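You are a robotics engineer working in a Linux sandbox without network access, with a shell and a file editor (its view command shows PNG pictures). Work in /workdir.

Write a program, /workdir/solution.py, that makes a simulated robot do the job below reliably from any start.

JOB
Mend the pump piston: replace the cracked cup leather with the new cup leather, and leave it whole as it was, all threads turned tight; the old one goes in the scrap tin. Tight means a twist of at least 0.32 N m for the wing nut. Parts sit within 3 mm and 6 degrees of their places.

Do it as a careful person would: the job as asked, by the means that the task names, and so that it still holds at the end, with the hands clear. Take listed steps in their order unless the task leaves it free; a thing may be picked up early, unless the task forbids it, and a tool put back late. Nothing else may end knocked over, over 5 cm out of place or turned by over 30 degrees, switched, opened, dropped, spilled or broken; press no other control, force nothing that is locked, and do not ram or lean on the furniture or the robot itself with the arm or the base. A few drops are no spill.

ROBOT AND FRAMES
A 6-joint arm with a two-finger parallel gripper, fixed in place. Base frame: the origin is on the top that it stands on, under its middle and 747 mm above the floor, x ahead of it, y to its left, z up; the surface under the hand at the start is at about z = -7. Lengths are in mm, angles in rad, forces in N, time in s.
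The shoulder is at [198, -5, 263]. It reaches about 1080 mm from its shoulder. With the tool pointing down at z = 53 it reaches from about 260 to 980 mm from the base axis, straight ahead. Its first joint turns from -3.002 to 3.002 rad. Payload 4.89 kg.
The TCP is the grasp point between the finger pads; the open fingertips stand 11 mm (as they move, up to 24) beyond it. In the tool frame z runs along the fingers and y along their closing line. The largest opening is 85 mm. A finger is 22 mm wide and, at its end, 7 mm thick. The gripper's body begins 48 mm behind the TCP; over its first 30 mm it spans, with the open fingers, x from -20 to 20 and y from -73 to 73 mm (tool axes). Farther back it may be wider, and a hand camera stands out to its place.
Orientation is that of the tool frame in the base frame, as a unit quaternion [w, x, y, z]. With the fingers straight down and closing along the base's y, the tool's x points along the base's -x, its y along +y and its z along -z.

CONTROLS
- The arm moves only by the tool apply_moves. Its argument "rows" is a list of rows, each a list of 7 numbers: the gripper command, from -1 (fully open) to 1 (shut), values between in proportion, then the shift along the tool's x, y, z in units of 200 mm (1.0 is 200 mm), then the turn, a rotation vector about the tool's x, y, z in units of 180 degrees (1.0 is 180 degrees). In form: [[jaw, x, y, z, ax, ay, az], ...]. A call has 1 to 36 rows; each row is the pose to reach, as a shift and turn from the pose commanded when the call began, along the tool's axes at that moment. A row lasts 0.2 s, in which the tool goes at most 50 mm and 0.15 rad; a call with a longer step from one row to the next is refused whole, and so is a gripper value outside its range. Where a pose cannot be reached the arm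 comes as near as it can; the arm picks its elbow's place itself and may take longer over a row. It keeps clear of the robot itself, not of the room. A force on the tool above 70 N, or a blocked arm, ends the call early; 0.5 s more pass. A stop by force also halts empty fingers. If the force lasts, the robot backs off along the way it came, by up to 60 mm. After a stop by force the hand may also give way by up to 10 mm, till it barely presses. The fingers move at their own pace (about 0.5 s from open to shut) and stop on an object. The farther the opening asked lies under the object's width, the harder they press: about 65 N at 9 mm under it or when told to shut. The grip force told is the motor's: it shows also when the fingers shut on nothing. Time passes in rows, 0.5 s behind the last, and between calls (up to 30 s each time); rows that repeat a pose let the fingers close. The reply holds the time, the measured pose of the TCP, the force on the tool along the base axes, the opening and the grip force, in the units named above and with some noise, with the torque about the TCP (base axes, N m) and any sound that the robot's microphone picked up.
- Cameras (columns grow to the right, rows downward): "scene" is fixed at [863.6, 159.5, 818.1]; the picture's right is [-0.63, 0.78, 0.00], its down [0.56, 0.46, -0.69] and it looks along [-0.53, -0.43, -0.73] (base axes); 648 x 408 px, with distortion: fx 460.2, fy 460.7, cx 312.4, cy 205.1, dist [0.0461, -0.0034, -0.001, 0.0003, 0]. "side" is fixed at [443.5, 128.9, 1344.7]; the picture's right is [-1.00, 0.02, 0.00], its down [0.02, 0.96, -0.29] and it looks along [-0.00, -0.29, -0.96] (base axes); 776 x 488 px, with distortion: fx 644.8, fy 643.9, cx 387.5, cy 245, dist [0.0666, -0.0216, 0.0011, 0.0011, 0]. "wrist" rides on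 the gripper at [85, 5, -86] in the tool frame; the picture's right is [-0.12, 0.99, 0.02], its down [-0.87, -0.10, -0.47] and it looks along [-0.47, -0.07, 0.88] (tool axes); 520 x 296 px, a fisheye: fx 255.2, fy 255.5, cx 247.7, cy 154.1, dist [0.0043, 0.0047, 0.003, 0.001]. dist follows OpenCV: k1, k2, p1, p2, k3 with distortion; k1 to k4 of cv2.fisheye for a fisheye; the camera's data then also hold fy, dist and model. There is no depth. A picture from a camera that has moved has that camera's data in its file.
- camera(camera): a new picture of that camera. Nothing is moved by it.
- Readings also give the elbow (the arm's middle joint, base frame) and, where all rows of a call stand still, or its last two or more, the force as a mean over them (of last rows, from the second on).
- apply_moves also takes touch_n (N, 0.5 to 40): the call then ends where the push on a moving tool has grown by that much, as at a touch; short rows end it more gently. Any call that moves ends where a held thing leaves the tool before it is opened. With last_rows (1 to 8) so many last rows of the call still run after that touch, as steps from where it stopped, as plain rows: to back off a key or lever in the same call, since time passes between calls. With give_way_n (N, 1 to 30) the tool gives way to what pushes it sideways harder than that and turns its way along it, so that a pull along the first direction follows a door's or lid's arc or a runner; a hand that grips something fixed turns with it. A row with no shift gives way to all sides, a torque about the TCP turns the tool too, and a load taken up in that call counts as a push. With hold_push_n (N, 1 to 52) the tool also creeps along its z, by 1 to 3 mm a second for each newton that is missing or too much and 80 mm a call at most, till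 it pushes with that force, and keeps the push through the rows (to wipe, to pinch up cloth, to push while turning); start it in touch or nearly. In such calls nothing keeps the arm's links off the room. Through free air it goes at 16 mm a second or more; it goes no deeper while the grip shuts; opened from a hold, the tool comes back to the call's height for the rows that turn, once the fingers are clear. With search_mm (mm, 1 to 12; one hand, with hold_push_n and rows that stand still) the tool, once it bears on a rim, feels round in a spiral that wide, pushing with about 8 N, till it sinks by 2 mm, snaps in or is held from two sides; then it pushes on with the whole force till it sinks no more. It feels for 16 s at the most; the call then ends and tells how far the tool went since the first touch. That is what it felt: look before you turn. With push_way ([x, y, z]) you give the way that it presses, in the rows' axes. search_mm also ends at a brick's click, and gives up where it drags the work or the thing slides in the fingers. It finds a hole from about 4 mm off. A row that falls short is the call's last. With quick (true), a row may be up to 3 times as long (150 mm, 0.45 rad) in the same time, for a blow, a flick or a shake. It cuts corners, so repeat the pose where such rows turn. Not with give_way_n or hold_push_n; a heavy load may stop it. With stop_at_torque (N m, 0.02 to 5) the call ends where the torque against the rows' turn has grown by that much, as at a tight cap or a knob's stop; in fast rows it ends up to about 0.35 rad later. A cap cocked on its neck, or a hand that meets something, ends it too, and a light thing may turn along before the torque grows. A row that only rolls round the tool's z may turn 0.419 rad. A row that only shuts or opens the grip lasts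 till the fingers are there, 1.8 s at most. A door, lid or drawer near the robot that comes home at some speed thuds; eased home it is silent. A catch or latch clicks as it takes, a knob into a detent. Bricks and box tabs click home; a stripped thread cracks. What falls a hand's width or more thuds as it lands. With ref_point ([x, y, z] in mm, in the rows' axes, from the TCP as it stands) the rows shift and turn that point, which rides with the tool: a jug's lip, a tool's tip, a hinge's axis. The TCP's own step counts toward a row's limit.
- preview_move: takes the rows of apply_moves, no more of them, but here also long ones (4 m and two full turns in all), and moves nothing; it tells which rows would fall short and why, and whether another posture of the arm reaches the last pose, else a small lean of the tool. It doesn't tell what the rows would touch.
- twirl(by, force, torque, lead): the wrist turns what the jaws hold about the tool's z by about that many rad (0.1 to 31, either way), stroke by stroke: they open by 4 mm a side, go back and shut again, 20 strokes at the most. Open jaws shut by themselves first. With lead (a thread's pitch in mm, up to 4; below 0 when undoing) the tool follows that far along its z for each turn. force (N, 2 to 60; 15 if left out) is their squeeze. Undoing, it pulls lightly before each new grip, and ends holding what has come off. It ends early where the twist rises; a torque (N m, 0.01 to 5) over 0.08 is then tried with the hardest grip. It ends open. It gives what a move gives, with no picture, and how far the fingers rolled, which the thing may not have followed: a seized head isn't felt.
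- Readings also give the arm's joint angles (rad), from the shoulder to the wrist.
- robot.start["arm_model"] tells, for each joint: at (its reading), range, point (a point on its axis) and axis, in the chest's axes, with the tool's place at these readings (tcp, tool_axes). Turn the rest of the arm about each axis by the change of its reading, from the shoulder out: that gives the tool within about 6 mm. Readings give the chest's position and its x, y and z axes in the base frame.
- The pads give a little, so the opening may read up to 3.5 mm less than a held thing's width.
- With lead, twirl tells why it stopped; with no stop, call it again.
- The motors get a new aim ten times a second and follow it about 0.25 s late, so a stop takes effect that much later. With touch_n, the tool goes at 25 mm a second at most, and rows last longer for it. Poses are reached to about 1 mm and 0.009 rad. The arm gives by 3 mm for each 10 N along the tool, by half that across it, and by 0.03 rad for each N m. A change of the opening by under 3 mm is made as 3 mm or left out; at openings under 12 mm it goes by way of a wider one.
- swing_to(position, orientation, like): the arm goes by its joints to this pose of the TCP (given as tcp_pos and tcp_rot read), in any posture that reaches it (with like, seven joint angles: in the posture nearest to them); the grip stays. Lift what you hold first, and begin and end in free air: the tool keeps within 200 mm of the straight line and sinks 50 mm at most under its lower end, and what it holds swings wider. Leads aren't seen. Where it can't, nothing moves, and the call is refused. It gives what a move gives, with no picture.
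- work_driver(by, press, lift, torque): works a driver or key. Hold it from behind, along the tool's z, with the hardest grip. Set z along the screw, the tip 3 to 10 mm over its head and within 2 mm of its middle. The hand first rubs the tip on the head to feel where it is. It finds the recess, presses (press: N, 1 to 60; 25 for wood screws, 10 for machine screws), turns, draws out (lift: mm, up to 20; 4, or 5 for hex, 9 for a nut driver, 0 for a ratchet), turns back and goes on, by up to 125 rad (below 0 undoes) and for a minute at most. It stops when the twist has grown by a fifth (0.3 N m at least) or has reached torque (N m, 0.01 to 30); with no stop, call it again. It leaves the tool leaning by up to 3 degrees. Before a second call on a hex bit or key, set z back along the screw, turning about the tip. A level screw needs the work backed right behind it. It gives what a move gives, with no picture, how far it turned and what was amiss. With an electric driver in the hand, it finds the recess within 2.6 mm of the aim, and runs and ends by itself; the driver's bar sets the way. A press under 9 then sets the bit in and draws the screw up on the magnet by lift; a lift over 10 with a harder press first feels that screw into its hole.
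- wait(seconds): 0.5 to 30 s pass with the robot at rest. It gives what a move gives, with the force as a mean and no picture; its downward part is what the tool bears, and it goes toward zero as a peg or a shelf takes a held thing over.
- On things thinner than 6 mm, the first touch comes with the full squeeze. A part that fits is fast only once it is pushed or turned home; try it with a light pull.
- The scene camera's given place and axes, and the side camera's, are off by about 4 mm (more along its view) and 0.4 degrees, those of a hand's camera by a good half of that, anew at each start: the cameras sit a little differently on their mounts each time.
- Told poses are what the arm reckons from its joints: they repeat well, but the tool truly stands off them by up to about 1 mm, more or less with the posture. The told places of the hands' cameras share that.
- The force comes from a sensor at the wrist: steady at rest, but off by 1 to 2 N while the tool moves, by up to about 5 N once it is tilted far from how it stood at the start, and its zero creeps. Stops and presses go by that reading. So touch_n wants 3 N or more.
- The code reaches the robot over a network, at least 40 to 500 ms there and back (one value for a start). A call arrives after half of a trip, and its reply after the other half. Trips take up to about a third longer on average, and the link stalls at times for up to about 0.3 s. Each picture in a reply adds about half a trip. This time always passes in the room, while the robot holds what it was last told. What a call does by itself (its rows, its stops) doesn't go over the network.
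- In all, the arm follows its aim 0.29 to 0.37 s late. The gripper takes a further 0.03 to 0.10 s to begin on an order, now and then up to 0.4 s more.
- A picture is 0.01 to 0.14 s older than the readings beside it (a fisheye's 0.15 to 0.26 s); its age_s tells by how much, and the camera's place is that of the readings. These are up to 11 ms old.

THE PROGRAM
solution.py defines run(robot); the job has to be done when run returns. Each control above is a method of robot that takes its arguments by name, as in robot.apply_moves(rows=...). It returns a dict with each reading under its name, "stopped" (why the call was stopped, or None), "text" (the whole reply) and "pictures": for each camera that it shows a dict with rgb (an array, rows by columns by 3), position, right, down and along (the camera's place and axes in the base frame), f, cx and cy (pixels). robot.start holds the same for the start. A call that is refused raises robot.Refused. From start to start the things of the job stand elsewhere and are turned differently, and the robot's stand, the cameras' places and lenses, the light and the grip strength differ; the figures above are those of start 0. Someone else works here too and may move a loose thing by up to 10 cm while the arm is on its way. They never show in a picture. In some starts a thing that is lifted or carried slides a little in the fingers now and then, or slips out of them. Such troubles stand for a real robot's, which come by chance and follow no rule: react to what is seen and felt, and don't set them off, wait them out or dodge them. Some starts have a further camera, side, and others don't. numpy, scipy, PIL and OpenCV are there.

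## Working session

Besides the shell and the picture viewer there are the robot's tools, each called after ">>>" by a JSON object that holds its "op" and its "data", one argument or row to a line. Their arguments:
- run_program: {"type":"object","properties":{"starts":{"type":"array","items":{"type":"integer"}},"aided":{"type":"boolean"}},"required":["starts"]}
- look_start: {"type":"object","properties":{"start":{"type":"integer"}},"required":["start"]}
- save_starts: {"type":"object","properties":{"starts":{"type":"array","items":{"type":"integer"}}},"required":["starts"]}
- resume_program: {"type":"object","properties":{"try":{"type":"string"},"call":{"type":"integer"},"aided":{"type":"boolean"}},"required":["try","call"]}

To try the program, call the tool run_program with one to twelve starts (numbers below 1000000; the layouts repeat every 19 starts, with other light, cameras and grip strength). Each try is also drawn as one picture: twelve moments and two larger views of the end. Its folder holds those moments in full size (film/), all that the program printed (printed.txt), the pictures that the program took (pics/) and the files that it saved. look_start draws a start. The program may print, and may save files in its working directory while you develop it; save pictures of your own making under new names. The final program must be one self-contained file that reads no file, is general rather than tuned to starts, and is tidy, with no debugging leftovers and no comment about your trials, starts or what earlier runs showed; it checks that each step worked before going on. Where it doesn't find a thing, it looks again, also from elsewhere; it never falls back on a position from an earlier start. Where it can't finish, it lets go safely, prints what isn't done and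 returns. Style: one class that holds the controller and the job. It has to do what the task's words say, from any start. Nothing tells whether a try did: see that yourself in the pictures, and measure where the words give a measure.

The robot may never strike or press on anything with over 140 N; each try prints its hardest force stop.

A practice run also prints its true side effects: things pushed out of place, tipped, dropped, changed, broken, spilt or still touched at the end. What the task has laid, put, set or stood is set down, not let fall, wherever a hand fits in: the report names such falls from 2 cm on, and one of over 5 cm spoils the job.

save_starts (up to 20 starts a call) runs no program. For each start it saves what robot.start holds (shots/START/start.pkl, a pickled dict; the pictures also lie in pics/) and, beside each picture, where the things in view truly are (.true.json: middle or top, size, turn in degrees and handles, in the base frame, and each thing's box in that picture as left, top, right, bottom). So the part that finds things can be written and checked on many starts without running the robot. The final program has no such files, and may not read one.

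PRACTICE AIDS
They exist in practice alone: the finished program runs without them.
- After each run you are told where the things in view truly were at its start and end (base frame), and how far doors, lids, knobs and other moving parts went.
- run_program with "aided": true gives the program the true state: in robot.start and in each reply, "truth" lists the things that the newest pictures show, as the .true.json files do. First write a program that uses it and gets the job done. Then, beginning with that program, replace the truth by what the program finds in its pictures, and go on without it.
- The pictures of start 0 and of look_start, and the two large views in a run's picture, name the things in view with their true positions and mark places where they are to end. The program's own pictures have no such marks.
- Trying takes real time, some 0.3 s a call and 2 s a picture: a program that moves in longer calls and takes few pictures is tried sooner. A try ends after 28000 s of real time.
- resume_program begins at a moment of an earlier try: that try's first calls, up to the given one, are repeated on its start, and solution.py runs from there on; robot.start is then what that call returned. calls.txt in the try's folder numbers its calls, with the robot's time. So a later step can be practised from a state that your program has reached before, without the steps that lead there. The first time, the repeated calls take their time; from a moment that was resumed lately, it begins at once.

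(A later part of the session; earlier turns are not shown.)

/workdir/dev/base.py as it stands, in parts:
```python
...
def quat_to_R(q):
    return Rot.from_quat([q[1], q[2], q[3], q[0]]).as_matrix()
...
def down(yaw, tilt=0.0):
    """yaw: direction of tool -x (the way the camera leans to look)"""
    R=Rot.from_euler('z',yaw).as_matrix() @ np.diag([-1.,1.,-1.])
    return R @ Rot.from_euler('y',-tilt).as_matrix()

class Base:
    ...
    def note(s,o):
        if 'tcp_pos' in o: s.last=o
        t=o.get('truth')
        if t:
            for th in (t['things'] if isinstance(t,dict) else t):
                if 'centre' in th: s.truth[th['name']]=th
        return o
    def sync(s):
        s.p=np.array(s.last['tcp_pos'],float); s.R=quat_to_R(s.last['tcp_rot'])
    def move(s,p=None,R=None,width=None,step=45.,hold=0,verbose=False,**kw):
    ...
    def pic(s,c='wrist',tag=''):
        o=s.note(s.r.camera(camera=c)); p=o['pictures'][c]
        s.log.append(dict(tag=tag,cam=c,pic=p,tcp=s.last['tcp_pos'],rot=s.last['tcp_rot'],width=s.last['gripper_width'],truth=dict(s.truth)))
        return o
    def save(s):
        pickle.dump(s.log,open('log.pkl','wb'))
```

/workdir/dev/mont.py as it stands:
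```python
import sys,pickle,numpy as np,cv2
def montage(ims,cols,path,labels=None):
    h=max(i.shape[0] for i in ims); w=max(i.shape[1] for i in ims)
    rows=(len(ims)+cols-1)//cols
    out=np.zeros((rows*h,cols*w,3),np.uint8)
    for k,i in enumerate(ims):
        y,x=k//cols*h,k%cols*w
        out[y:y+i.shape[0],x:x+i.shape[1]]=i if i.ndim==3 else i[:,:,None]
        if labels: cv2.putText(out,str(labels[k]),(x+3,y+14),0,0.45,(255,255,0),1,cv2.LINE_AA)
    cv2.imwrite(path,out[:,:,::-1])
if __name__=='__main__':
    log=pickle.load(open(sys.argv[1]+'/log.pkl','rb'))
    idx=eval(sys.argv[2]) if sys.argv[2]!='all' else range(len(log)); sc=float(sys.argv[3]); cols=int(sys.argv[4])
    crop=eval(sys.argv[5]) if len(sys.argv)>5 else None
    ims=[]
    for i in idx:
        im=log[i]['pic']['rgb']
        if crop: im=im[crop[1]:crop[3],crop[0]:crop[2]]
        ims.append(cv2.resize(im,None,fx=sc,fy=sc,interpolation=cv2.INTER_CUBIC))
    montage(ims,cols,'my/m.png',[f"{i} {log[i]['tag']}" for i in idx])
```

View /workdir/my/m1.png

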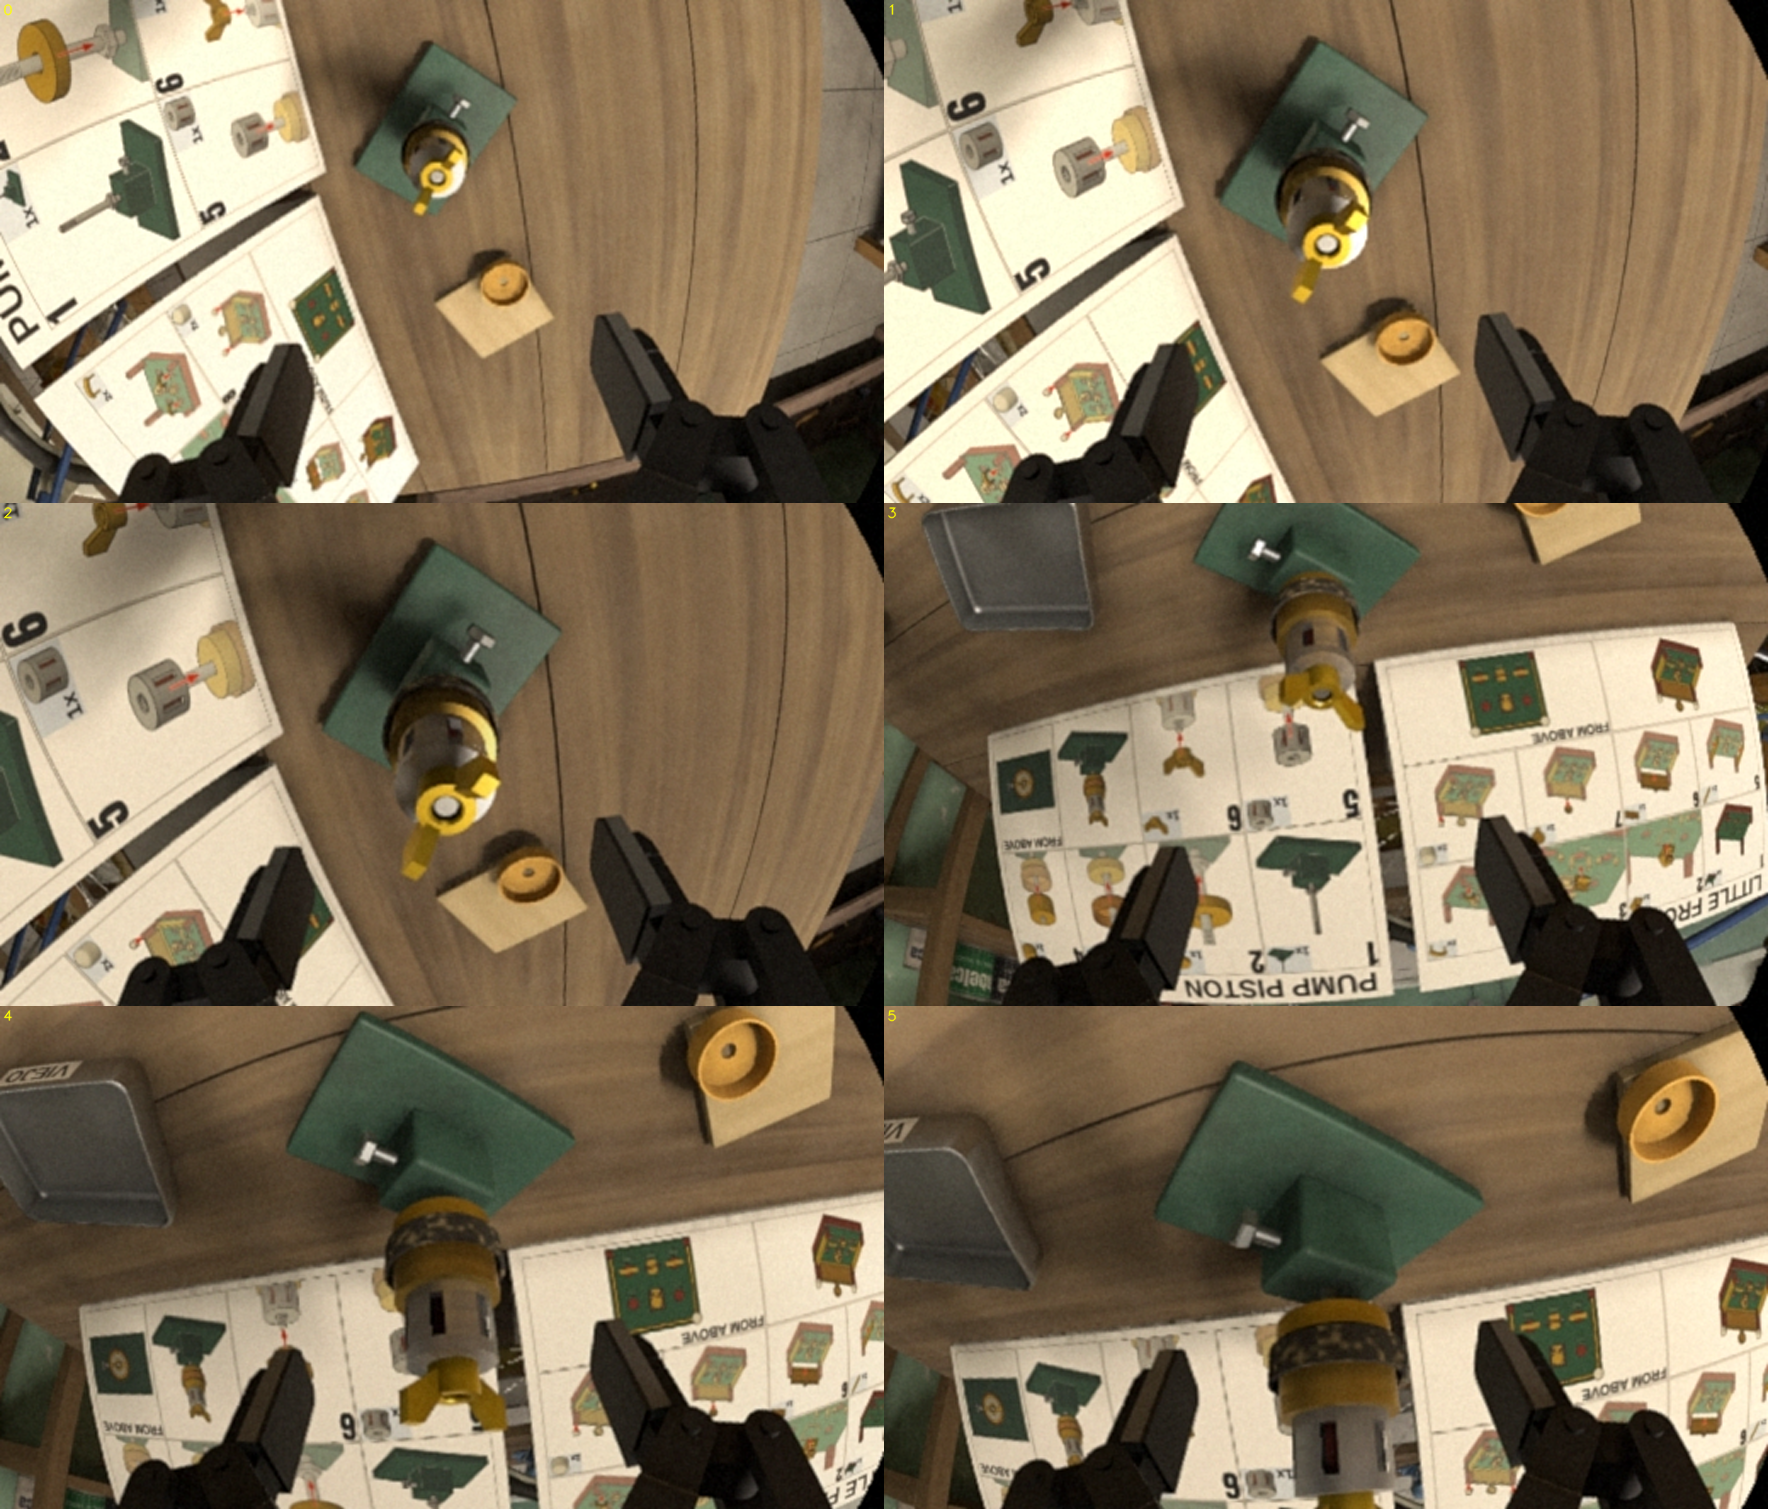

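View /workdir/my/m.png

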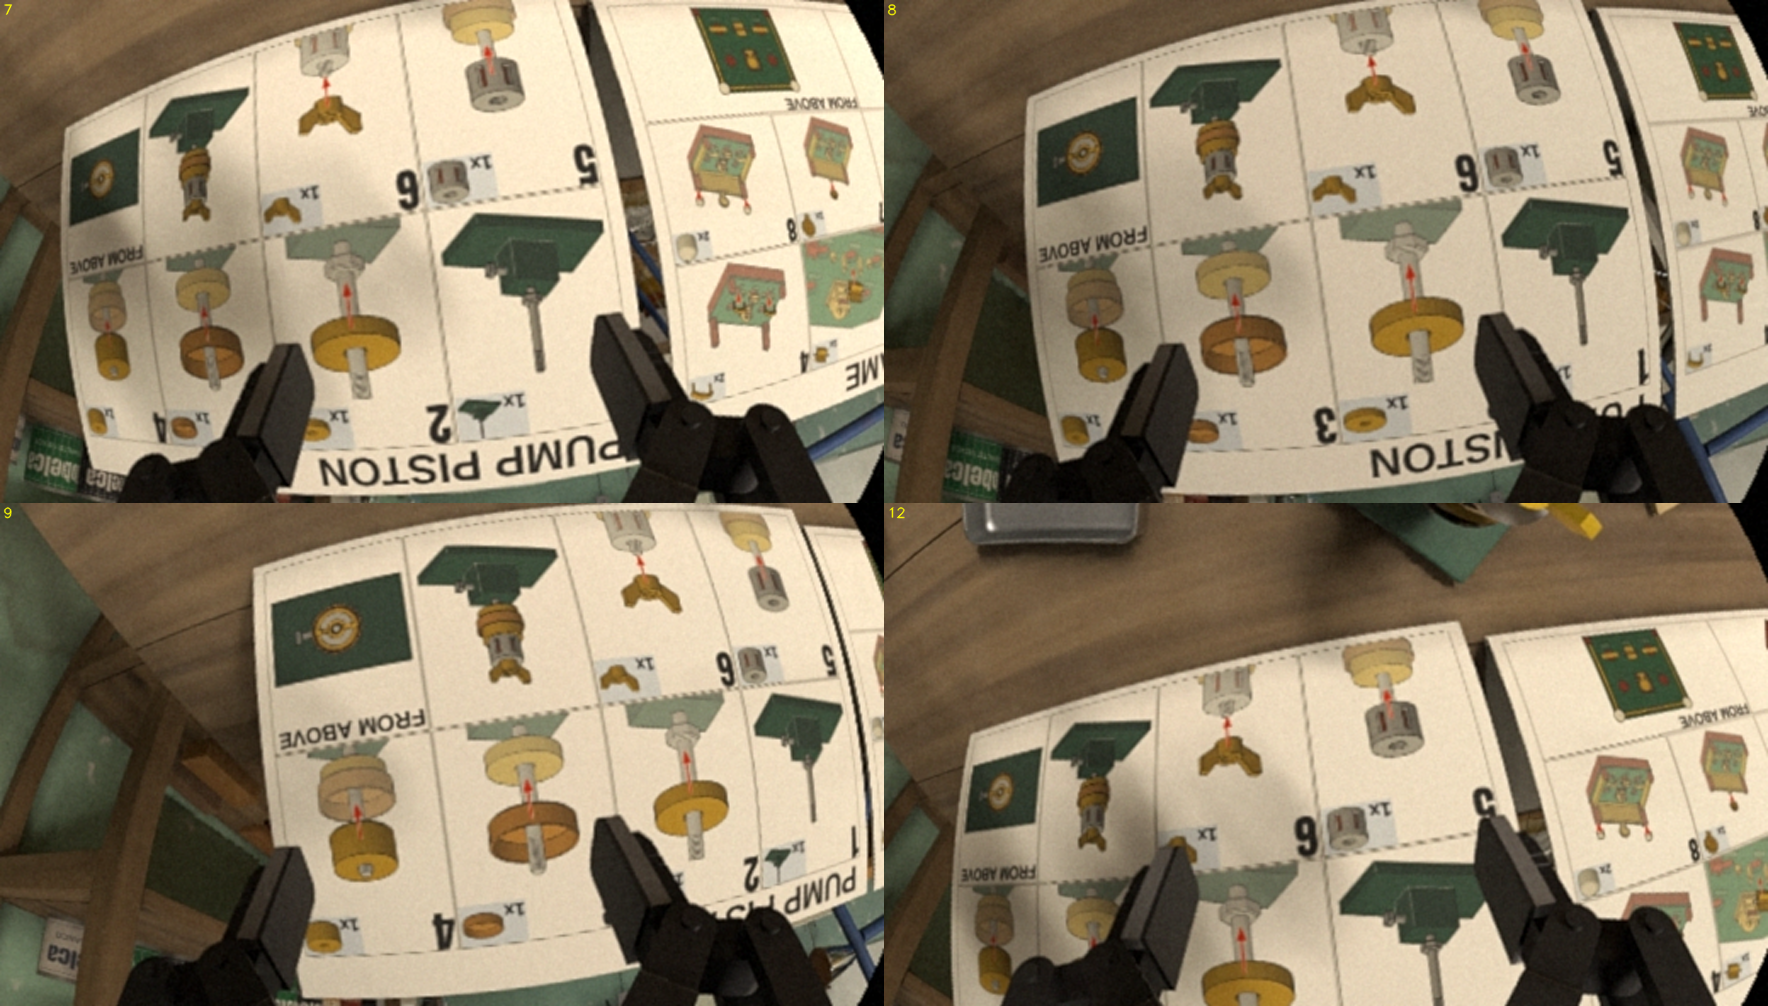

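```bash
cd /workdir && cat >> dev/base.py <<'E'
def brief(o,tag=''):
    extra={k:v for k,v in o.items() if k not in ('text','time_s','tcp_pos','tcp_rot','force','wrist_torque','gripper_width','finger_force','joint angles','elbow','chest position','chest axes','truth','pictures',"joints allow a turn about the tool's z of") and v is not None}
    R=quat_to_R(o['tcp_rot']); yaw=np.degrees(np.arctan2(-R[1,0],-R[0,0]))
    print(tag,'t',o['time_s'],'p',o['tcp_pos'],'yaw %.1f'%yaw,'F',o['force'],'T',o['wrist_torque'],'w',o['gripper_width'],'g',o['finger_force'],extra)
def tr(b,*names):
    for n in names:
        t=b.truth.get(n); print('    TRUTH',n,t and (t['centre'],t['yaw'],t['tilt'],t['foot_top_z']))
E
sed -i "s/if verbose or o\['stopped'\]: print.*/brief(o,'move')/" dev/base.py
cat > dev/e2.py <<'E'
def run(robot):
    b=Base(robot)
    J=np.array(b.truth['wing nut']['centre'])
    b.move([520,-130,330]); b.move([520,-130,40])
    for w in (85,70,60,54,45,37,19,0):
        b.move([520,-130,25],width=w,hold=3)
        b.move([520,-130,-5],step=1.0,touch_n=4)
        brief(b.note(robot.wait(seconds=0.5)),'WAIT %d'%w)
        b.move([520,-130,25])
    b.move([520,-130,250],width=60)
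    yaw=np.radians(141-180)
    b.move([J[0],J[1],250],down(yaw)); b.pic()
    b.move([J[0],J[1],164]); b.pic()
    b.move(width=15,hold=2); b.pic()
    b.move(width=0,hold=2); b.pic()
    for k in range(8):
        yaw+=np.pi/16
        b.move(None,down(yaw),hold=2)
    b.pic(); tr(b,'wing nut','piston jig')
    for k in range(2):
        yaw+=np.pi/4
        b.move(None,down(yaw),hold=2)
    b.pic(); tr(b,'wing nut','piston jig')
    b.move(width=60,hold=2); b.pic(); tr(b,'wing nut','piston jig')
    b.save()
E
cat dev/base.py dev/e2.py > solution.py
```

```text
(no output)
```

>>> {"op": "run_program", "data": {
  "starts": [0],
  "aided": true
}}

```text
start 0: the program ran to its end; ended at 91 s after 57 calls; force stops 0; side effects: none; picture: runs/003_start0/film.png
truly, at the start (base frame, mm): piston jig middle [516.0, -309.0, 70.0], turned 141.0 degrees; piston plate middle [516.0, -309.0, 74.0], turned 141.0 degrees; cup leather middle [686.0, -250.0, 10.0], turned 169.0 degrees; brass spreader middle [516.0, -309.0, 95.0], turned 141.0 degrees; valve cage middle [516.0, -309.0, 122.0], turned 141.0 degrees; wing nut middle [516.0, -309.0, 149.0], turned 141.0 degrees; cracked cup leather middle [516.0, -309.0, 86.0], turned 141.0 degrees; scrap tin top [289.0, -255.0, -3.0], turned 163.0 degrees; pump piston leaflet middle [324.0, -544.0, 137.0], turned -175.0 degrees; scrap tin middle [289.0, -255.0, 8.0], turned 163.0 degrees
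truly, at the end (base frame, mm): piston jig middle [516.0, -309.0, 70.0], turned 141.0 degrees; piston plate middle [516.0, -309.0, 74.0], turned 141.0 degrees; cup leather middle [686.0, -250.0, 10.0], turned 169.0 degrees; brass spreader middle [516.0, -309.0, 95.0], turned 141.0 degrees; valve cage middle [516.0, -309.0, 122.0], turned 141.0 degrees; wing nut middle [516.0, -309.0, 150.0], turned -53.0 degrees; cracked cup leather middle [516.0, -309.0, 86.0], turned 141.0 degrees; scrap tin top [289.0, -255.0, -3.0], turned 163.0 degrees; spares board middle [729.0, -259.0, -2.0], turned -150.0 degrees; scrap tin middle [289.0, -255.0, 8.0], turned 163.0 degrees; pump piston leaflet middle [324.0, -544.0, 137.0], turned -175.0 degrees; frog game leaflet middle [803.0, -514.0, 137.0], turned -174.0 degrees
 67.4 p [515.5, -308.8, 250.0] yaw -39.0 F [0.0, -0.5, -0.1] T [0.06, 0.01, -0.02] w 60.1 g 0.1 {}
move t 68.7 p [516.2, -309.3, 164.1] yaw -39.0 F [1.0, 0.0, -0.5] T [0.0, 0.14, 0.0] w 60.1 g 0.2 {}
move t 70.6 p [516.3, -308.9, 164.5] yaw -39.0 F [0.8, 2.1, 1.0] T [0.02, -0.02, 0.03] w 19.1 g 24.1 {'mean force': [0.75, 1.43, 0.72]}
move t 72.3 p [516.3, -308.9, 164.6] yaw -39.0 F [0.2, 1.4, 2.2] T [-0.02, -0.01, 0.01] w 19.1 g 64.5 {'mean force': [0.45, 1.47, 2.08]}
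move t 74.0 p [516.3, -308.8, 164.6] yaw -28.0 F [0.0, 0.8, 2.5] T [0.06, -0.01, -0.04] w 19.1 g 64.6 {'mean force': [0.02, 1.23, 2.15]}
move t 75.6 p [516.3, -308.8, 164.6] yaw -16.7 F [3.2, 2.8, 2.5] T [0.04, 0.1, -0.04] w 19.1 g 65.2 {'mean force': [2.24, 2.55, 2.4]}
move t 77.2 p [516.4, -308.7, 164.6] yaw -5.5 F [3.0, 4.3, 2.6] T [-0.16, 0.08, -0.03] w 19.1 g 64.7 {'mean force': [2.94, 4.02, 2.67]}
move t 78.7 p [516.4, -308.6, 164.6] yaw 6.0 F [3.1, 3.4, 1.7] T [-0.06, 0.1, -0.04] w 19.1 g 64.9 {'mean force': [2.92, 3.31, 1.84]}
move t 80.3 p [516.4, -308.6, 164.7] yaw 17.1 F [2.5, 3.6, 2.3] T [-0.06, 0.02, -0.04] w 19.1 g 64.7 {'mean force': [2.56, 3.66, 2.29]}
move t 81.9 p [516.4, -308.6, 164.7] yaw 28.2 F [1.8, 3.5, 2.1] T [-0.05, -0.06, -0.03] w 19.1 g 64.1 {'mean force': [1.85, 3.15, 2.45]}
move t 83.4 p [516.3, -308.5, 164.8] yaw 39.7 F [3.2, 3.3, 3.1] T [-0.01, 0.14, -0.05] w 19.1 g 64.5 {'mean force': [2.98, 3.33, 2.75]}
move t 85.0 p [516.3, -308.5, 164.8] yaw 50.8 F [2.3, 3.2, 2.6] T [0.0, 0.02, -0.06] w 19.1 g 65.0 {'mean force': [2.34, 3.42, 2.43]}
    TRUTH wing nut ([516.0, -309.0, 149.0], -130.0, 0, [137.0, 162.0])
    TRUTH piston jig ([516.0, -309.0, 70.0], 141.0, 0, [-7.0, 147.0])
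move t 87.5 p [516.1, -308.4, 165.0] yaw 95.7 F [-0.2, 1.5, 2.1] T [-0.01, 0.03, -0.04] w 19.1 g 64.6 {'mean force': [-0.4, 1.57, 2.21]}
move t 89.3 p [516.0, -308.5, 165.1] yaw 127.2 F [-2.9, -0.7, 3.3] T [0.1, -0.05, -0.04] w 19.1 g 65.0 {'out of reach, approached as far as the arm can': 'row 5 (row 5: joint 6 at its end (1 is at the shoulder); short by 1.0 mm and 0.105 rad)'}
    TRUTH wing nut ([516.0, -309.0, 150.0], -53.0, 0, [137.0, 162.0])
    TRUTH piston jig ([516.0, -309.0, 70.0], 141.0, 0, [-7.0, 147.0])
move t 91.0 p [516.9, -307.6, 163.9] yaw 127.2 F [-1.0, 0.3, -0.4] T [-0.04, -0.13, -0.01] w 60.1 g 0.1 {'mean force': [-0.98, 0.28, 0.03]}
    TRUTH wing nut ([516.0, -309.0, 150.0], -53.0, 0, [137.0, 162.0])
    TRUTH piston jig ([516.0, -309.0, 70.0], 141.0, 0, [-7.0, 147.0])
```

```bash
cd /workdir; d=$(ls -d runs/* | tail -1); grep -B1 WAIT $d/printed.txt; python3 dev/mont.py $d all 1.3 3 "(60,60,460,296)"
```

```text
move t 12.1 p [520.9, -130.0, 4.2] yaw 0.1 F [-0.2, 0.2, -0.3] T [-0.03, -0.02, 0.01] w 85.3 g 0.1 {'stopped': "stopped in row 24: the force on the tool changed by as much as was asked; the commanded pose now lies on the row's line, as far along as the tool got", 'stopped in row 24': "the force on the tool changed by as much as was asked; the commanded pose now lies on the row's line, as far along as the tool got"}
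WAIT 85 t 13.2 p [520.9, -130.0, 4.2] yaw 0.1 F [0.0, 0.2, -0.4] T [-0.05, 0.01, 0.0] w 85.3 g 0.7 {'mean force': [0.08, 0.1, -0.34]}
--
move t 20.3 p [520.0, -129.6, 9.3] yaw 0.1 F [-0.8, 0.3, 0.0] T [-0.06, -0.11, 0.0] w 70.3 g 0.0 {'stopped': "stopped in row 18: the force on the tool changed by as much as was asked; the commanded pose now lies on the row's line, as far along as the tool got", 'stopped in row 18': "the force on the tool changed by as much as was asked; the commanded pose now lies on the row's line, as far along as the tool got"}
WAIT 70 t 21.4 p [520.0, -129.6, 9.3] yaw 0.1 F [-0.6, 0.4, 0.1] T [-0.05, -0.08, 0.01] w 70.3 g 0.2 {'mean force': [-0.65, 0.17, -0.11]}
--
move t 27.9 p [519.2, -130.5, 12.0] yaw 0.1 F [-0.3, 0.4, 0.4] T [-0.05, -0.06, -0.01] w 60.5 g 0.2 {'stopped': "stopped in row 16: the force on the tool changed by as much as was asked; the commanded pose now lies on the row's line, as far along as the tool got", 'stopped in row 16': "the force on the tool changed by as much as was asked; the commanded pose now lies on the row's line, as far along as the tool got"}
WAIT 60 t 29.0 p [519.2, -130.5, 12.0] yaw 0.1 F [-0.7, -0.1, -0.2] T [0.02, -0.1, 0.0] w 60.5 g 0.4 {'mean force': [-0.37, 0.2, 0.06]}
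--
move t 35.2 p [520.4, -129.7, 13.4] yaw 0.1 F [0.3, 0.5, 0.0] T [-0.08, 0.01, -0.01] w 54.4 g 0.1 {'stopped': "stopped in row 14: the force on the tool changed by as much as was asked; the commanded pose now lies on the row's line, as far along as the tool got", 'stopped in row 14': "the force on the tool changed by as much as was asked; the commanded pose now lies on the row's line, as far along as the tool got"}
WAIT 54 t 36.3 p [520.4, -129.7, 13.4] yaw 0.1 F [-0.2, 0.5, -0.6] T [-0.06, -0.03, 0.0] w 54.4 g 0.1 {'mean force': [-0.06, 0.52, -0.31]}
--
move t 42.1 p [519.8, -130.3, 15.1] yaw 0.1 F [0.1, 0.0, 0.5] T [0.0, -0.01, 0.01] w 45.1 g 0.0 {'stopped': "stopped in row 12: the force on the tool changed by as much as was asked; the commanded pose now lies on the row's line, as far along as the tool got", 'stopped in row 12': "the force on the tool changed by as much as was asked; the commanded pose now lies on the row's line, as far along as the tool got"}
WAIT 45 t 43.2 p [519.7, -130.3, 15.1] yaw 0.1 F [-0.1, -0.2, 0.3] T [0.03, -0.02, 0.01] w 45.1 g 0.1 {'mean force': [-0.04, -0.17, 0.35]}
--
move t 48.8 p [520.4, -129.9, 16.0] yaw 0.1 F [0.5, 0.3, -0.4] T [-0.06, 0.09, 0.01] w 37.2 g 0.1 {'stopped': "stopped in row 11: the force on the tool changed by as much as was asked; the commanded pose now lies on the row's line, as far along as the tool got", 'stopped in row 11': "the force on the tool changed by as much as was asked; the commanded pose now lies on the row's line, as far along as the tool got"}
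WAIT 37 t 49.8 p [520.4, -129.8, 16.0] yaw 0.1 F [0.4, 0.3, -0.4] T [-0.04, 0.05, 0.01] w 37.2 g 0.1 {'mean force': [0.16, 0.17, -0.31]}
--
move t 55.3 p [520.1, -130.6, 17.5] yaw 0.1 F [-0.6, 0.6, 0.0] T [-0.08, -0.07, -0.01] w 19.1 g 0.1 {'stopped': "stopped in row 11: the force on the tool changed by as much as was asked; the commanded pose now lies on the row's line, as far along as the tool got", 'stopped in row 11': "the force on the tool changed by as much as was asked; the commanded pose now lies on the row's line, as far along as the tool got"}
WAIT 19 t 56.4 p [520.0, -130.5, 17.5] yaw 0.1 F [-0.3, 0.6, -0.6] T [-0.07, -0.06, -0.01] w 19.1 g 0.0 {'mean force': [-0.4, 0.55, -0.52]}
--
move t 61.8 p [519.3, -129.4, 17.0] yaw 0.1 F [-0.5, 0.1, -0.2] T [0.0, -0.12, 0.01] w 0.0 g 46.5 {'stopped': "stopped in row 10: the force on the tool changed by as much as was asked; the commanded pose now lies on the row's line, as far along as the tool got", 'stopped in row 10': "the force on the tool changed by as much as was asked; the commanded pose now lies on the row's line, as far along as the tool got"}
WAIT 0 t 62.9 p [519.3, -129.3, 17.0] yaw 0.1 F [-0.3, 0.1, -0.4] T [0.01, -0.05, 0.0] w 0.0 g 46.3 {'mean force': [-0.33, 0.07, -0.15]}
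```

View /workdir/my/m.png

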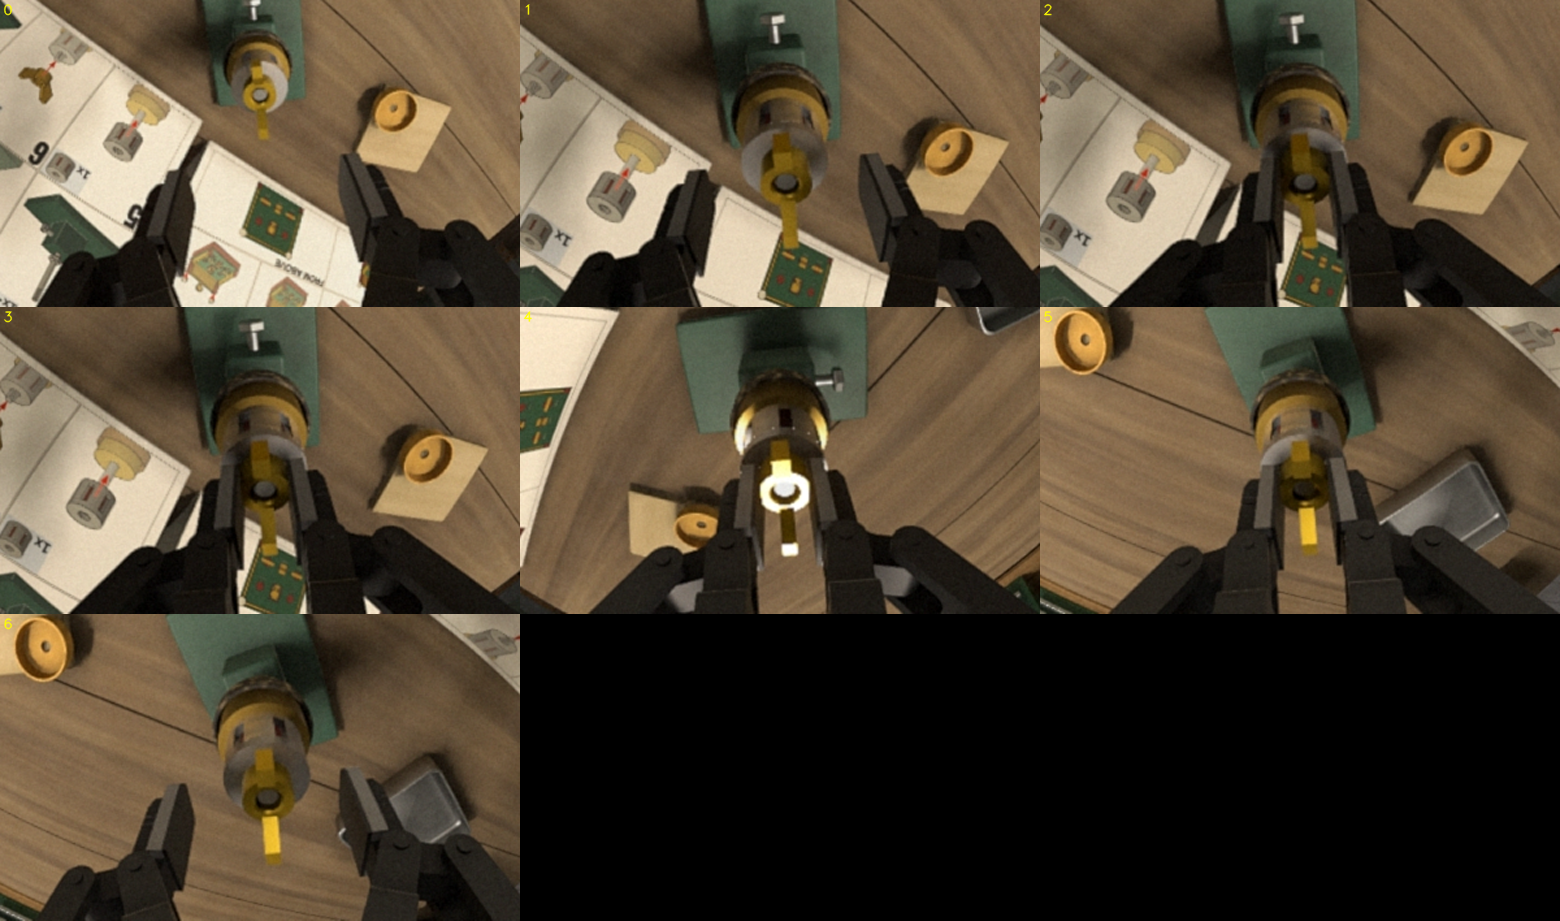

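```bash
cd /workdir && sed -i "s/ and v is not None}/ and v is not None and not k.startswith('stopped in')}/" dev/base.py && cat >> dev/base.py <<'E'
def jaw(w): return float(np.clip(1-2*w/85.,-1,1))
def rows(b,rr,tag='rows',**kw):
    """rr: list of (width, dz_up, yaw_ccw)"""
    R=[[jaw(w),0.,0.,-dz/200.,0.,0.,-a/np.pi] for w,dz,a in rr]
    o=b.note(b.r.apply_moves(rows=R,**kw)); b.jaw=R[-1][0]
    if o['stopped'] or 'hold_push_n' in kw: b.sync()
    else:
        b.p=b.p+[0,0,rr[-1][1]]; b.R=Rot.from_euler('z',rr[-1][2]).as_matrix()@b.R
    brief(o,tag); return o
E
cat > dev/e3.py <<'E'
def run(robot):
    b=Base(robot)
    J=np.array(b.truth['wing nut']['centre'])
    yaw=np.radians(141-360)
    b.move([J[0],J[1],330],down(-1.5),width=56)
    o=b.move([J[0],J[1],200],down(-3.7)); print(o['joint angles'])
    p0=b.p.copy()
    for d in ([0.3,0,0],[0.6,0,0],[0.9,0,0],[0.6,0,0],[0,0,0],[0,0,0],[0,0.5,0],[0,1,0],[0,0,0],[0,0,-2],[0,0,-5],[0,0,-15],[0,0,0],[0,0,-15],[0,0,0]):
        print(d,end=' '); b.move(p0+d)
    b.move([J[0],J[1],163]); b.pic()
    for k in range(20):
        o=rows(b,[(0,0,0)]+[(0,0.75*i/8,np.pi*i/8) for i in range(1,9)]+[(0,0.75,np.pi)]*2,'turn')
        o=rows(b,[(0,2.,0)]*3,'pull')
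        if o['mean force'][2]>-2.5 and k>3:
            o=rows(b,[(0,2.,0)]*3,'pull2')
            if o['mean force'][2]>-2.5: break
            rows(b,[(0,-2.,0)])
        rows(b,[(0,-2,0),(56,-2,0)]+[(56,-2,-np.pi*i/8) for i in range(1,9)],'back')
        if k%3==2: b.pic(); tr(b,'wing nut','piston jig')
    b.pic(); tr(b,'wing nut','piston jig')
    b.move(b.p+[0,0,30]); b.pic(); tr(b,'wing nut','piston jig')
    b.save()
E
cat dev/base.py dev/e3.py > solution.py
```

```text
(no output)
```

>>> {"op": "run_program", "data": {
  "starts": [0],
  "aided": true
}}

```text
start 0: the program ran to its end; ended at 124 s after 65 calls; force stops 0; side effects: pp nut is still touched; picture: runs/004_start0/film.png
truly, at the start (base frame, mm): piston jig middle [516.0, -309.0, 70.0], turned 141.0 degrees; piston plate middle [516.0, -309.0, 74.0], turned 141.0 degrees; cup leather middle [686.0, -250.0, 10.0], turned 169.0 degrees; brass spreader middle [516.0, -309.0, 95.0], turned 141.0 degrees; valve cage middle [516.0, -309.0, 122.0], turned 141.0 degrees; wing nut middle [516.0, -309.0, 149.0], turned 141.0 degrees; cracked cup leather middle [516.0, -309.0, 86.0], turned 141.0 degrees; scrap tin top [289.0, -255.0, -3.0], turned 163.0 degrees; pump piston leaflet middle [324.0, -544.0, 137.0], turned -175.0 degrees; scrap tin middle [289.0, -255.0, 8.0], turned 163.0 degrees
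truly, at the end (base frame, mm): piston jig middle [515.0, -309.0, 70.0], turned 141.0 degrees; piston plate middle [515.0, -309.0, 74.0], turned 141.0 degrees; cup leather middle [686.0, -250.0, 10.0], turned 169.0 degrees; brass spreader middle [515.0, -309.0, 95.0], turned 141.0 degrees; valve cage middle [515.0, -309.0, 122.0], turned 141.0 degrees; wing nut middle [517.0, -310.0, 193.0], turned -32.0 degrees; cracked cup leather middle [515.0, -309.0, 86.0], turned 141.0 degrees; scrap tin top [289.0, -255.0, -3.0], turned 163.0 degrees; spares board middle [729.0, -259.0, -2.0], turned -150.0 degrees; scrap tin middle [289.0, -255.0, 8.0], turned 163.0 degrees; pump piston leaflet middle [324.0, -544.0, 137.0], turned -175.0 degrees; frog game leaflet middle [803.0, -514.0, 137.0], turned -174.0 degrees
.89]}
pull t 89.9 p [515.1, -308.2, 170.5] yaw -31.9 F [-1.8, 3.0, -4.0] T [-0.18, -0.06, -0.04] w 19.5 g 64.1 {'mean force': [-1.98, 2.88, -3.8]}
back t 92.8 p [516.4, -308.9, 170.5] yaw 147.7 F [0.2, 0.2, -1.1] T [-0.04, 0.03, -0.01] w 56.5 g 0.1 {}
    TRUTH wing nut ([515.0, -309.0, 156.0], -33.0, 0, [143.0, 168.0])
    TRUTH piston jig ([515.0, -309.0, 70.0], 141.0, 0, [-7.0, 147.0])
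turn t 96.2 p [515.0, -308.2, 171.3] yaw -32.0 F [-2.1, 2.5, 0.4] T [-0.07, 0.06, -0.04] w 19.1 g 64.1 {'mean force': [-3.09, 2.55, 0.74]}
pull t 97.5 p [515.0, -308.2, 171.3] yaw -32.0 F [-2.6, 0.5, -4.7] T [-0.17, 0.06, -0.04] w 19.1 g 64.4 {'mean force': [-2.76, 0.47, -4.06]}
back t 100.5 p [515.8, -309.4, 171.4] yaw 147.8 F [0.2, 0.4, -0.7] T [-0.03, 0.02, -0.02] w 56.5 g 0.0 {}
turn t 103.7 p [515.2, -308.5, 172.0] yaw -31.7 F [-2.7, 2.8, 0.9] T [-0.06, -0.02, -0.04] w 19.1 g 64.4 {'mean force': [-2.64, 3.07, 0.64]}
pull t 105.0 p [515.3, -308.5, 171.9] yaw -31.7 F [-0.9, 3.0, -4.6] T [-0.2, 0.04, -0.04] w 19.1 g 64.7 {'mean force': [-1.17, 2.84, -4.04]}
back t 108.4 p [516.0, -309.0, 171.9] yaw 148.0 F [-0.2, 0.3, -0.3] T [-0.04, -0.02, -0.02] w 56.5 g 0.0 {}
turn t 111.8 p [515.0, -308.1, 172.8] yaw -32.0 F [-2.2, 3.9, 0.6] T [-0.1, 0.01, -0.05] w 19.1 g 65.0 {'mean force': [-2.49, 3.58, 0.78]}
pull t 113.1 p [515.0, -308.2, 172.8] yaw -31.9 F [-0.7, 2.8, -4.2] T [-0.1, 0.0, -0.04] w 19.1 g 64.8 {'mean force': [-0.77, 3.0, -4.1]}
back t 116.3 p [516.2, -308.7, 172.7] yaw 147.8 F [-0.6, 0.2, -1.2] T [-0.02, -0.08, -0.02] w 56.5 g 0.1 {}
    TRUTH wing nut ([515.0, -309.0, 158.0], 148.0, 0, [145.0, 170.0])
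    TRUTH piston jig ([515.0, -309.0, 70.0], 141.0, 0, [-7.0, 147.0])
turn t 119.7 p [514.9, -308.2, 173.5] yaw -31.7 F [-2.4, 2.5, -0.2] T [0.06, 0.05, -0.01] w 19.1 g 64.2 {'mean force': [-2.75, 2.1, 0.35]}
pull t 121.0 p [515.2, -308.3, 174.5] yaw -31.8 F [-2.0, 1.9, -0.6] T [0.06, 0.03, -0.02] w 19.1 g 64.5 {'mean force': [-1.69, 2.03, -0.93]}
pull2 t 122.4 p [515.9, -309.0, 177.3] yaw -32.0 F [0.6, 1.2, -0.5] T [-0.17, 0.09, 0.0] w 19.1 g 64.9 {'mean force': [0.05, 0.9, -0.79]}
    TRUTH wing nut ([516.0, -310.0, 162.0], -32.0, 0, [150.0, 175.0])
    TRUTH piston jig ([515.0, -309.0, 70.0], 141.0, 0, [-7.0, 147.0])
move t 123.5 p [516.0, -309.0, 207.5] yaw -32.0 F [-0.2, -0.1, -0.6] T [0.02, -0.04, -0.02] w 19.1 g 64.4 {}
    TRUTH wing nut ([517.0, -310.0, 193.0], -32.0, 0, [180.0, 205.0])
    TRUTH piston jig ([515.0, -309.0, 70.0], 141.0, 0, [-7.0, 147.0])
```

```bash
cd /workdir; d=$(ls -d runs/* | tail -1); head -42 $d/printed.txt | cut -c1-200; python3 dev/mont.py $d all 1.3 4 "(110,60,410,296)"
```

```text
move t 3.0 p [516.4, -308.6, 329.7] yaw -86.2 F [0.6, -0.5, 0.2] T [0.08, 0.07, 0.0] w 56.5 g 0.0 {}
move t 6.9 p [515.9, -309.1, 200.0] yaw 147.7 F [0.1, 0.5, -0.1] T [-0.06, 0.0, 0.0] w 56.5 g 0.1 {}
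[-0.841, 0.279, 0.0, 1.916, 2.194, 1.571, 2.862]
[0.3, 0, 0] move t 7.9 p [515.9, -309.1, 200.1] yaw 148.0 F [0.1, 0.9, 0.2] T [-0.12, 0.01, 0.01] w 56.5 g 0.1 {}
[0.6, 0, 0] move t 8.8 p [515.9, -309.1, 200.1] yaw 148.0 F [0.0, 0.6, -0.2] T [-0.08, -0.01, 0.01] w 56.5 g 0.0 {}
[0.9, 0, 0] move t 9.8 p [517.2, -308.9, 199.9] yaw 148.0 F [-0.4, 0.5, -0.9] T [-0.07, -0.07, 0.0] w 56.5 g 0.1 {}
[0.6, 0, 0] move t 10.8 p [517.2, -308.9, 200.0] yaw 148.0 F [0.0, 0.7, -0.6] T [-0.1, -0.02, 0.0] w 56.5 g 0.1 {}
[0, 0, 0] move t 11.8 p [516.1, -308.9, 200.0] yaw 148.0 F [0.6, -0.3, -0.9] T [0.04, 0.07, 0.0] w 56.5 g 0.0 {}
[0, 0, 0] move t 12.7 p [516.1, -308.8, 200.0] yaw 148.0 F [0.4, 0.0, -1.3] T [0.0, 0.05, 0.0] w 56.5 g 0.0 {'mean force': [0.33, -0.03, -0.96]}
[0, 0.5, 0] move t 13.7 p [516.1, -308.8, 200.0] yaw 148.0 F [0.3, -0.4, -1.0] T [0.05, 0.02, 0.0] w 56.5 g 0.1 {}
[0, 1, 0] move t 14.7 p [516.8, -308.2, 199.9] yaw 147.8 F [-0.2, 0.1, -0.6] T [-0.02, -0.05, -0.01] w 56.5 g 0.0 {}
[0, 0, 0] move t 15.6 p [516.0, -308.7, 199.8] yaw 148.0 F [0.3, 0.4, -0.9] T [-0.06, 0.03, 0.0] w 56.5 g 0.0 {}
[0, 0, -2] move t 16.6 p [516.0, -308.8, 197.9] yaw 148.0 F [0.5, -0.3, -0.6] T [0.06, 0.06, -0.01] w 56.5 g 0.2 {}
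[0, 0, -5] move t 17.6 p [516.0, -309.0, 194.8] yaw 148.0 F [-0.6, -0.1, -0.5] T [0.02, -0.09, -0.01] w 56.5 g 0.0 {}
[0, 0, -15] move t 18.5 p [516.1, -308.9, 184.8] yaw 148.0 F [-0.3, 0.7, -0.1] T [-0.1, -0.05, 0.01] w 56.5 g 0.0 {}
[0, 0, 0] move t 19.5 p [516.2, -308.9, 199.7] yaw 148.0 F [-0.5, 0.4, -0.5] T [-0.06, -0.07, -0.02] w 56.5 g 0.1 {}
[0, 0, -15] move t 20.5 p [516.2, -308.9, 185.4] yaw 148.0 F [0.0, 0.7, -1.0] T [-0.1, -0.02, 0.01] w 56.5 g 0.1 {}
[0, 0, 0] move t 21.4 p [516.2, -308.7, 199.7] yaw 148.0 F [-0.2, 0.5, -1.3] T [-0.07, -0.04, -0.02] w 56.5 g 0.0 {}
move t 22.4 p [516.0, -308.3, 163.4] yaw 148.0 F [-0.4, 0.5, -0.6] T [-0.06, -0.06, 0.0] w 56.5 g 0.0 {}
turn t 25.9 p [516.3, -308.4, 164.5] yaw -32.3 F [0.4, 1.6, 0.5] T [-0.14, -0.01, -0.02] w 19.9 g 64.2 {'mean force': [0.38, 1.3, 0.11]}
pull t 27.3 p [516.3, -308.3, 164.5] yaw -32.3 F [0.3, 0.5, -3.3] T [-0.1, -0.02, -0.01] w 19.9 g 65.3 {'mean force': [0.46, 0.71, -2.82]}
back t 30.2 p [516.4, -308.7, 163.9] yaw 147.7 F [-0.1, 0.4, -1.0] T [-0.05, -0.02, -0.02] w 56.5 g 0.0 {}
turn t 33.6 p [515.4, -307.8, 164.6] yaw -31.9 F [-3.7, 3.2, -0.3] T [-0.11, -0.11, -0.05] w 19.9 g 65.0 {'mean force': [-3.38, 3.09, 0.2]}
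pull t 35.0 p [515.4, -307.8, 164.6] yaw -31.9 F [-2.1, 2.9, -5.4] T [-0.15, -0.1, -0.02] w 19.9 g 64.3 {'mean force': [-2.29, 2.9, -4.97]}
back t 37.9 p [516.3, -308.9, 164.5] yaw 148.1 F [-0.2, 0.6, -0.8] T [-0.08, -0.03, -0.01] w 56.5 g 0.1 {}
turn t 41.3 p [515.3, -307.9, 165.7] yaw -31.7 F [-3.7, 6.0, 0.5] T [-0.27, 0.13, -0.03] w 19.9 g 65.2 {'mean force': [-3.71, 5.87, 0.48]}
pull t 42.7 p [515.3, -307.9, 165.7] yaw -31.7 F [-0.6, 3.2, -5.2] T [-0.26, 0.11, -0.03] w 19.9 g 64.8 {'mean force': [-0.74, 3.44, -4.84]}
back t 45.7 p [516.0, -309.2, 165.6] yaw 147.8 F [-0.3, 0.2, -1.1] T [-0.03, -0.04, -0.01] w 56.5 g 0.0 {}
    TRUTH wing nut ([516.0, -309.0, 151.0], -38.0, 0, [139.0, 164.0])
    TRUTH piston jig ([516.0, -309.0, 70.0], 141.0, 0, [-7.0, 147.0])
turn t 49.3 p [515.5, -308.4, 166.4] yaw -31.8 F [-2.1, 3.7, -0.5] T [-0.1, 0.0, -0.05] w 19.5 g 65.0 {'mean force': [-2.54, 3.47, -0.05]}
pull t 50.6 p [515.5, -308.4, 166.4] yaw -31.8 F [-0.8, 2.7, -5.7] T [-0.14, 0.01, -0.05] w 19.5 g 64.9 {'mean force': [-0.91, 3.08, -5.29]}
back t 53.8 p [516.2, -309.4, 165.7] yaw 148.0 F [-0.4, -0.1, -0.3] T [0.0, -0.06, 0.0] w 56.5 g 0.0 {}
turn t 57.2 p [515.5, -308.1, 166.9] yaw -31.8 F [-1.8, 3.7, 0.3] T [-0.04, 0.03, -0.05] w 19.5 g 58.4 {'mean force': [-2.53, 3.2, 0.33]}
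pull t 58.5 p [515.5, -308.1, 166.9] yaw -31.8 F [-0.8, 2.5, -5.1] T [-0.09, -0.01, -0.04] w 19.5 g 57.8 {'mean force': [-0.74, 2.62, -4.71]}
back t 61.7 p [516.2, -309.0, 167.3] yaw 148.0 F [-0.3, 0.3, -0.1] T [-0.04, -0.03, -0.01] w 56.5 g 0.0 {}
turn t 65.1 p [515.0, -308.2, 168.1] yaw -32.0 F [-2.1, 3.7, 0.0] T [-0.22, 0.14, -0.03] w 19.5 g 64.7 {'mean force': [-2.35, 3.72, 0.21]}
pull t 66.4 p [515.0, -308.2, 168.2] yaw -32.0 F [-1.0, 2.8, -4.9] T [-0.22, 0.08, -0.03] w 19.5 g 65.0 {'mean force': [-0.92, 3.02, -4.61]}
back t 69.6 p [515.9, -309.1, 168.0] yaw 148.0 F [0.1, -0.5, -1.0] T [0.07, 0.0, -0.01] w 56.5 g 0.1 {}
    TRUTH wing nut ([516.0, -309.0, 153.0], 145.0, 0, [141.0, 166.0])
    TRUTH piston jig ([516.0, -309.0, 70.0], 141.0, 0, [-7.0, 147.0])
turn t 73.1 p [515.1, -308.2, 169.0] yaw -32.0 F [-1.6, 3.7, 0.5] T [-0.22, 0.23, -0.04] w 19.5 g 64.5 {'mean force': [-2.09, 3.93, 0.47]}
```

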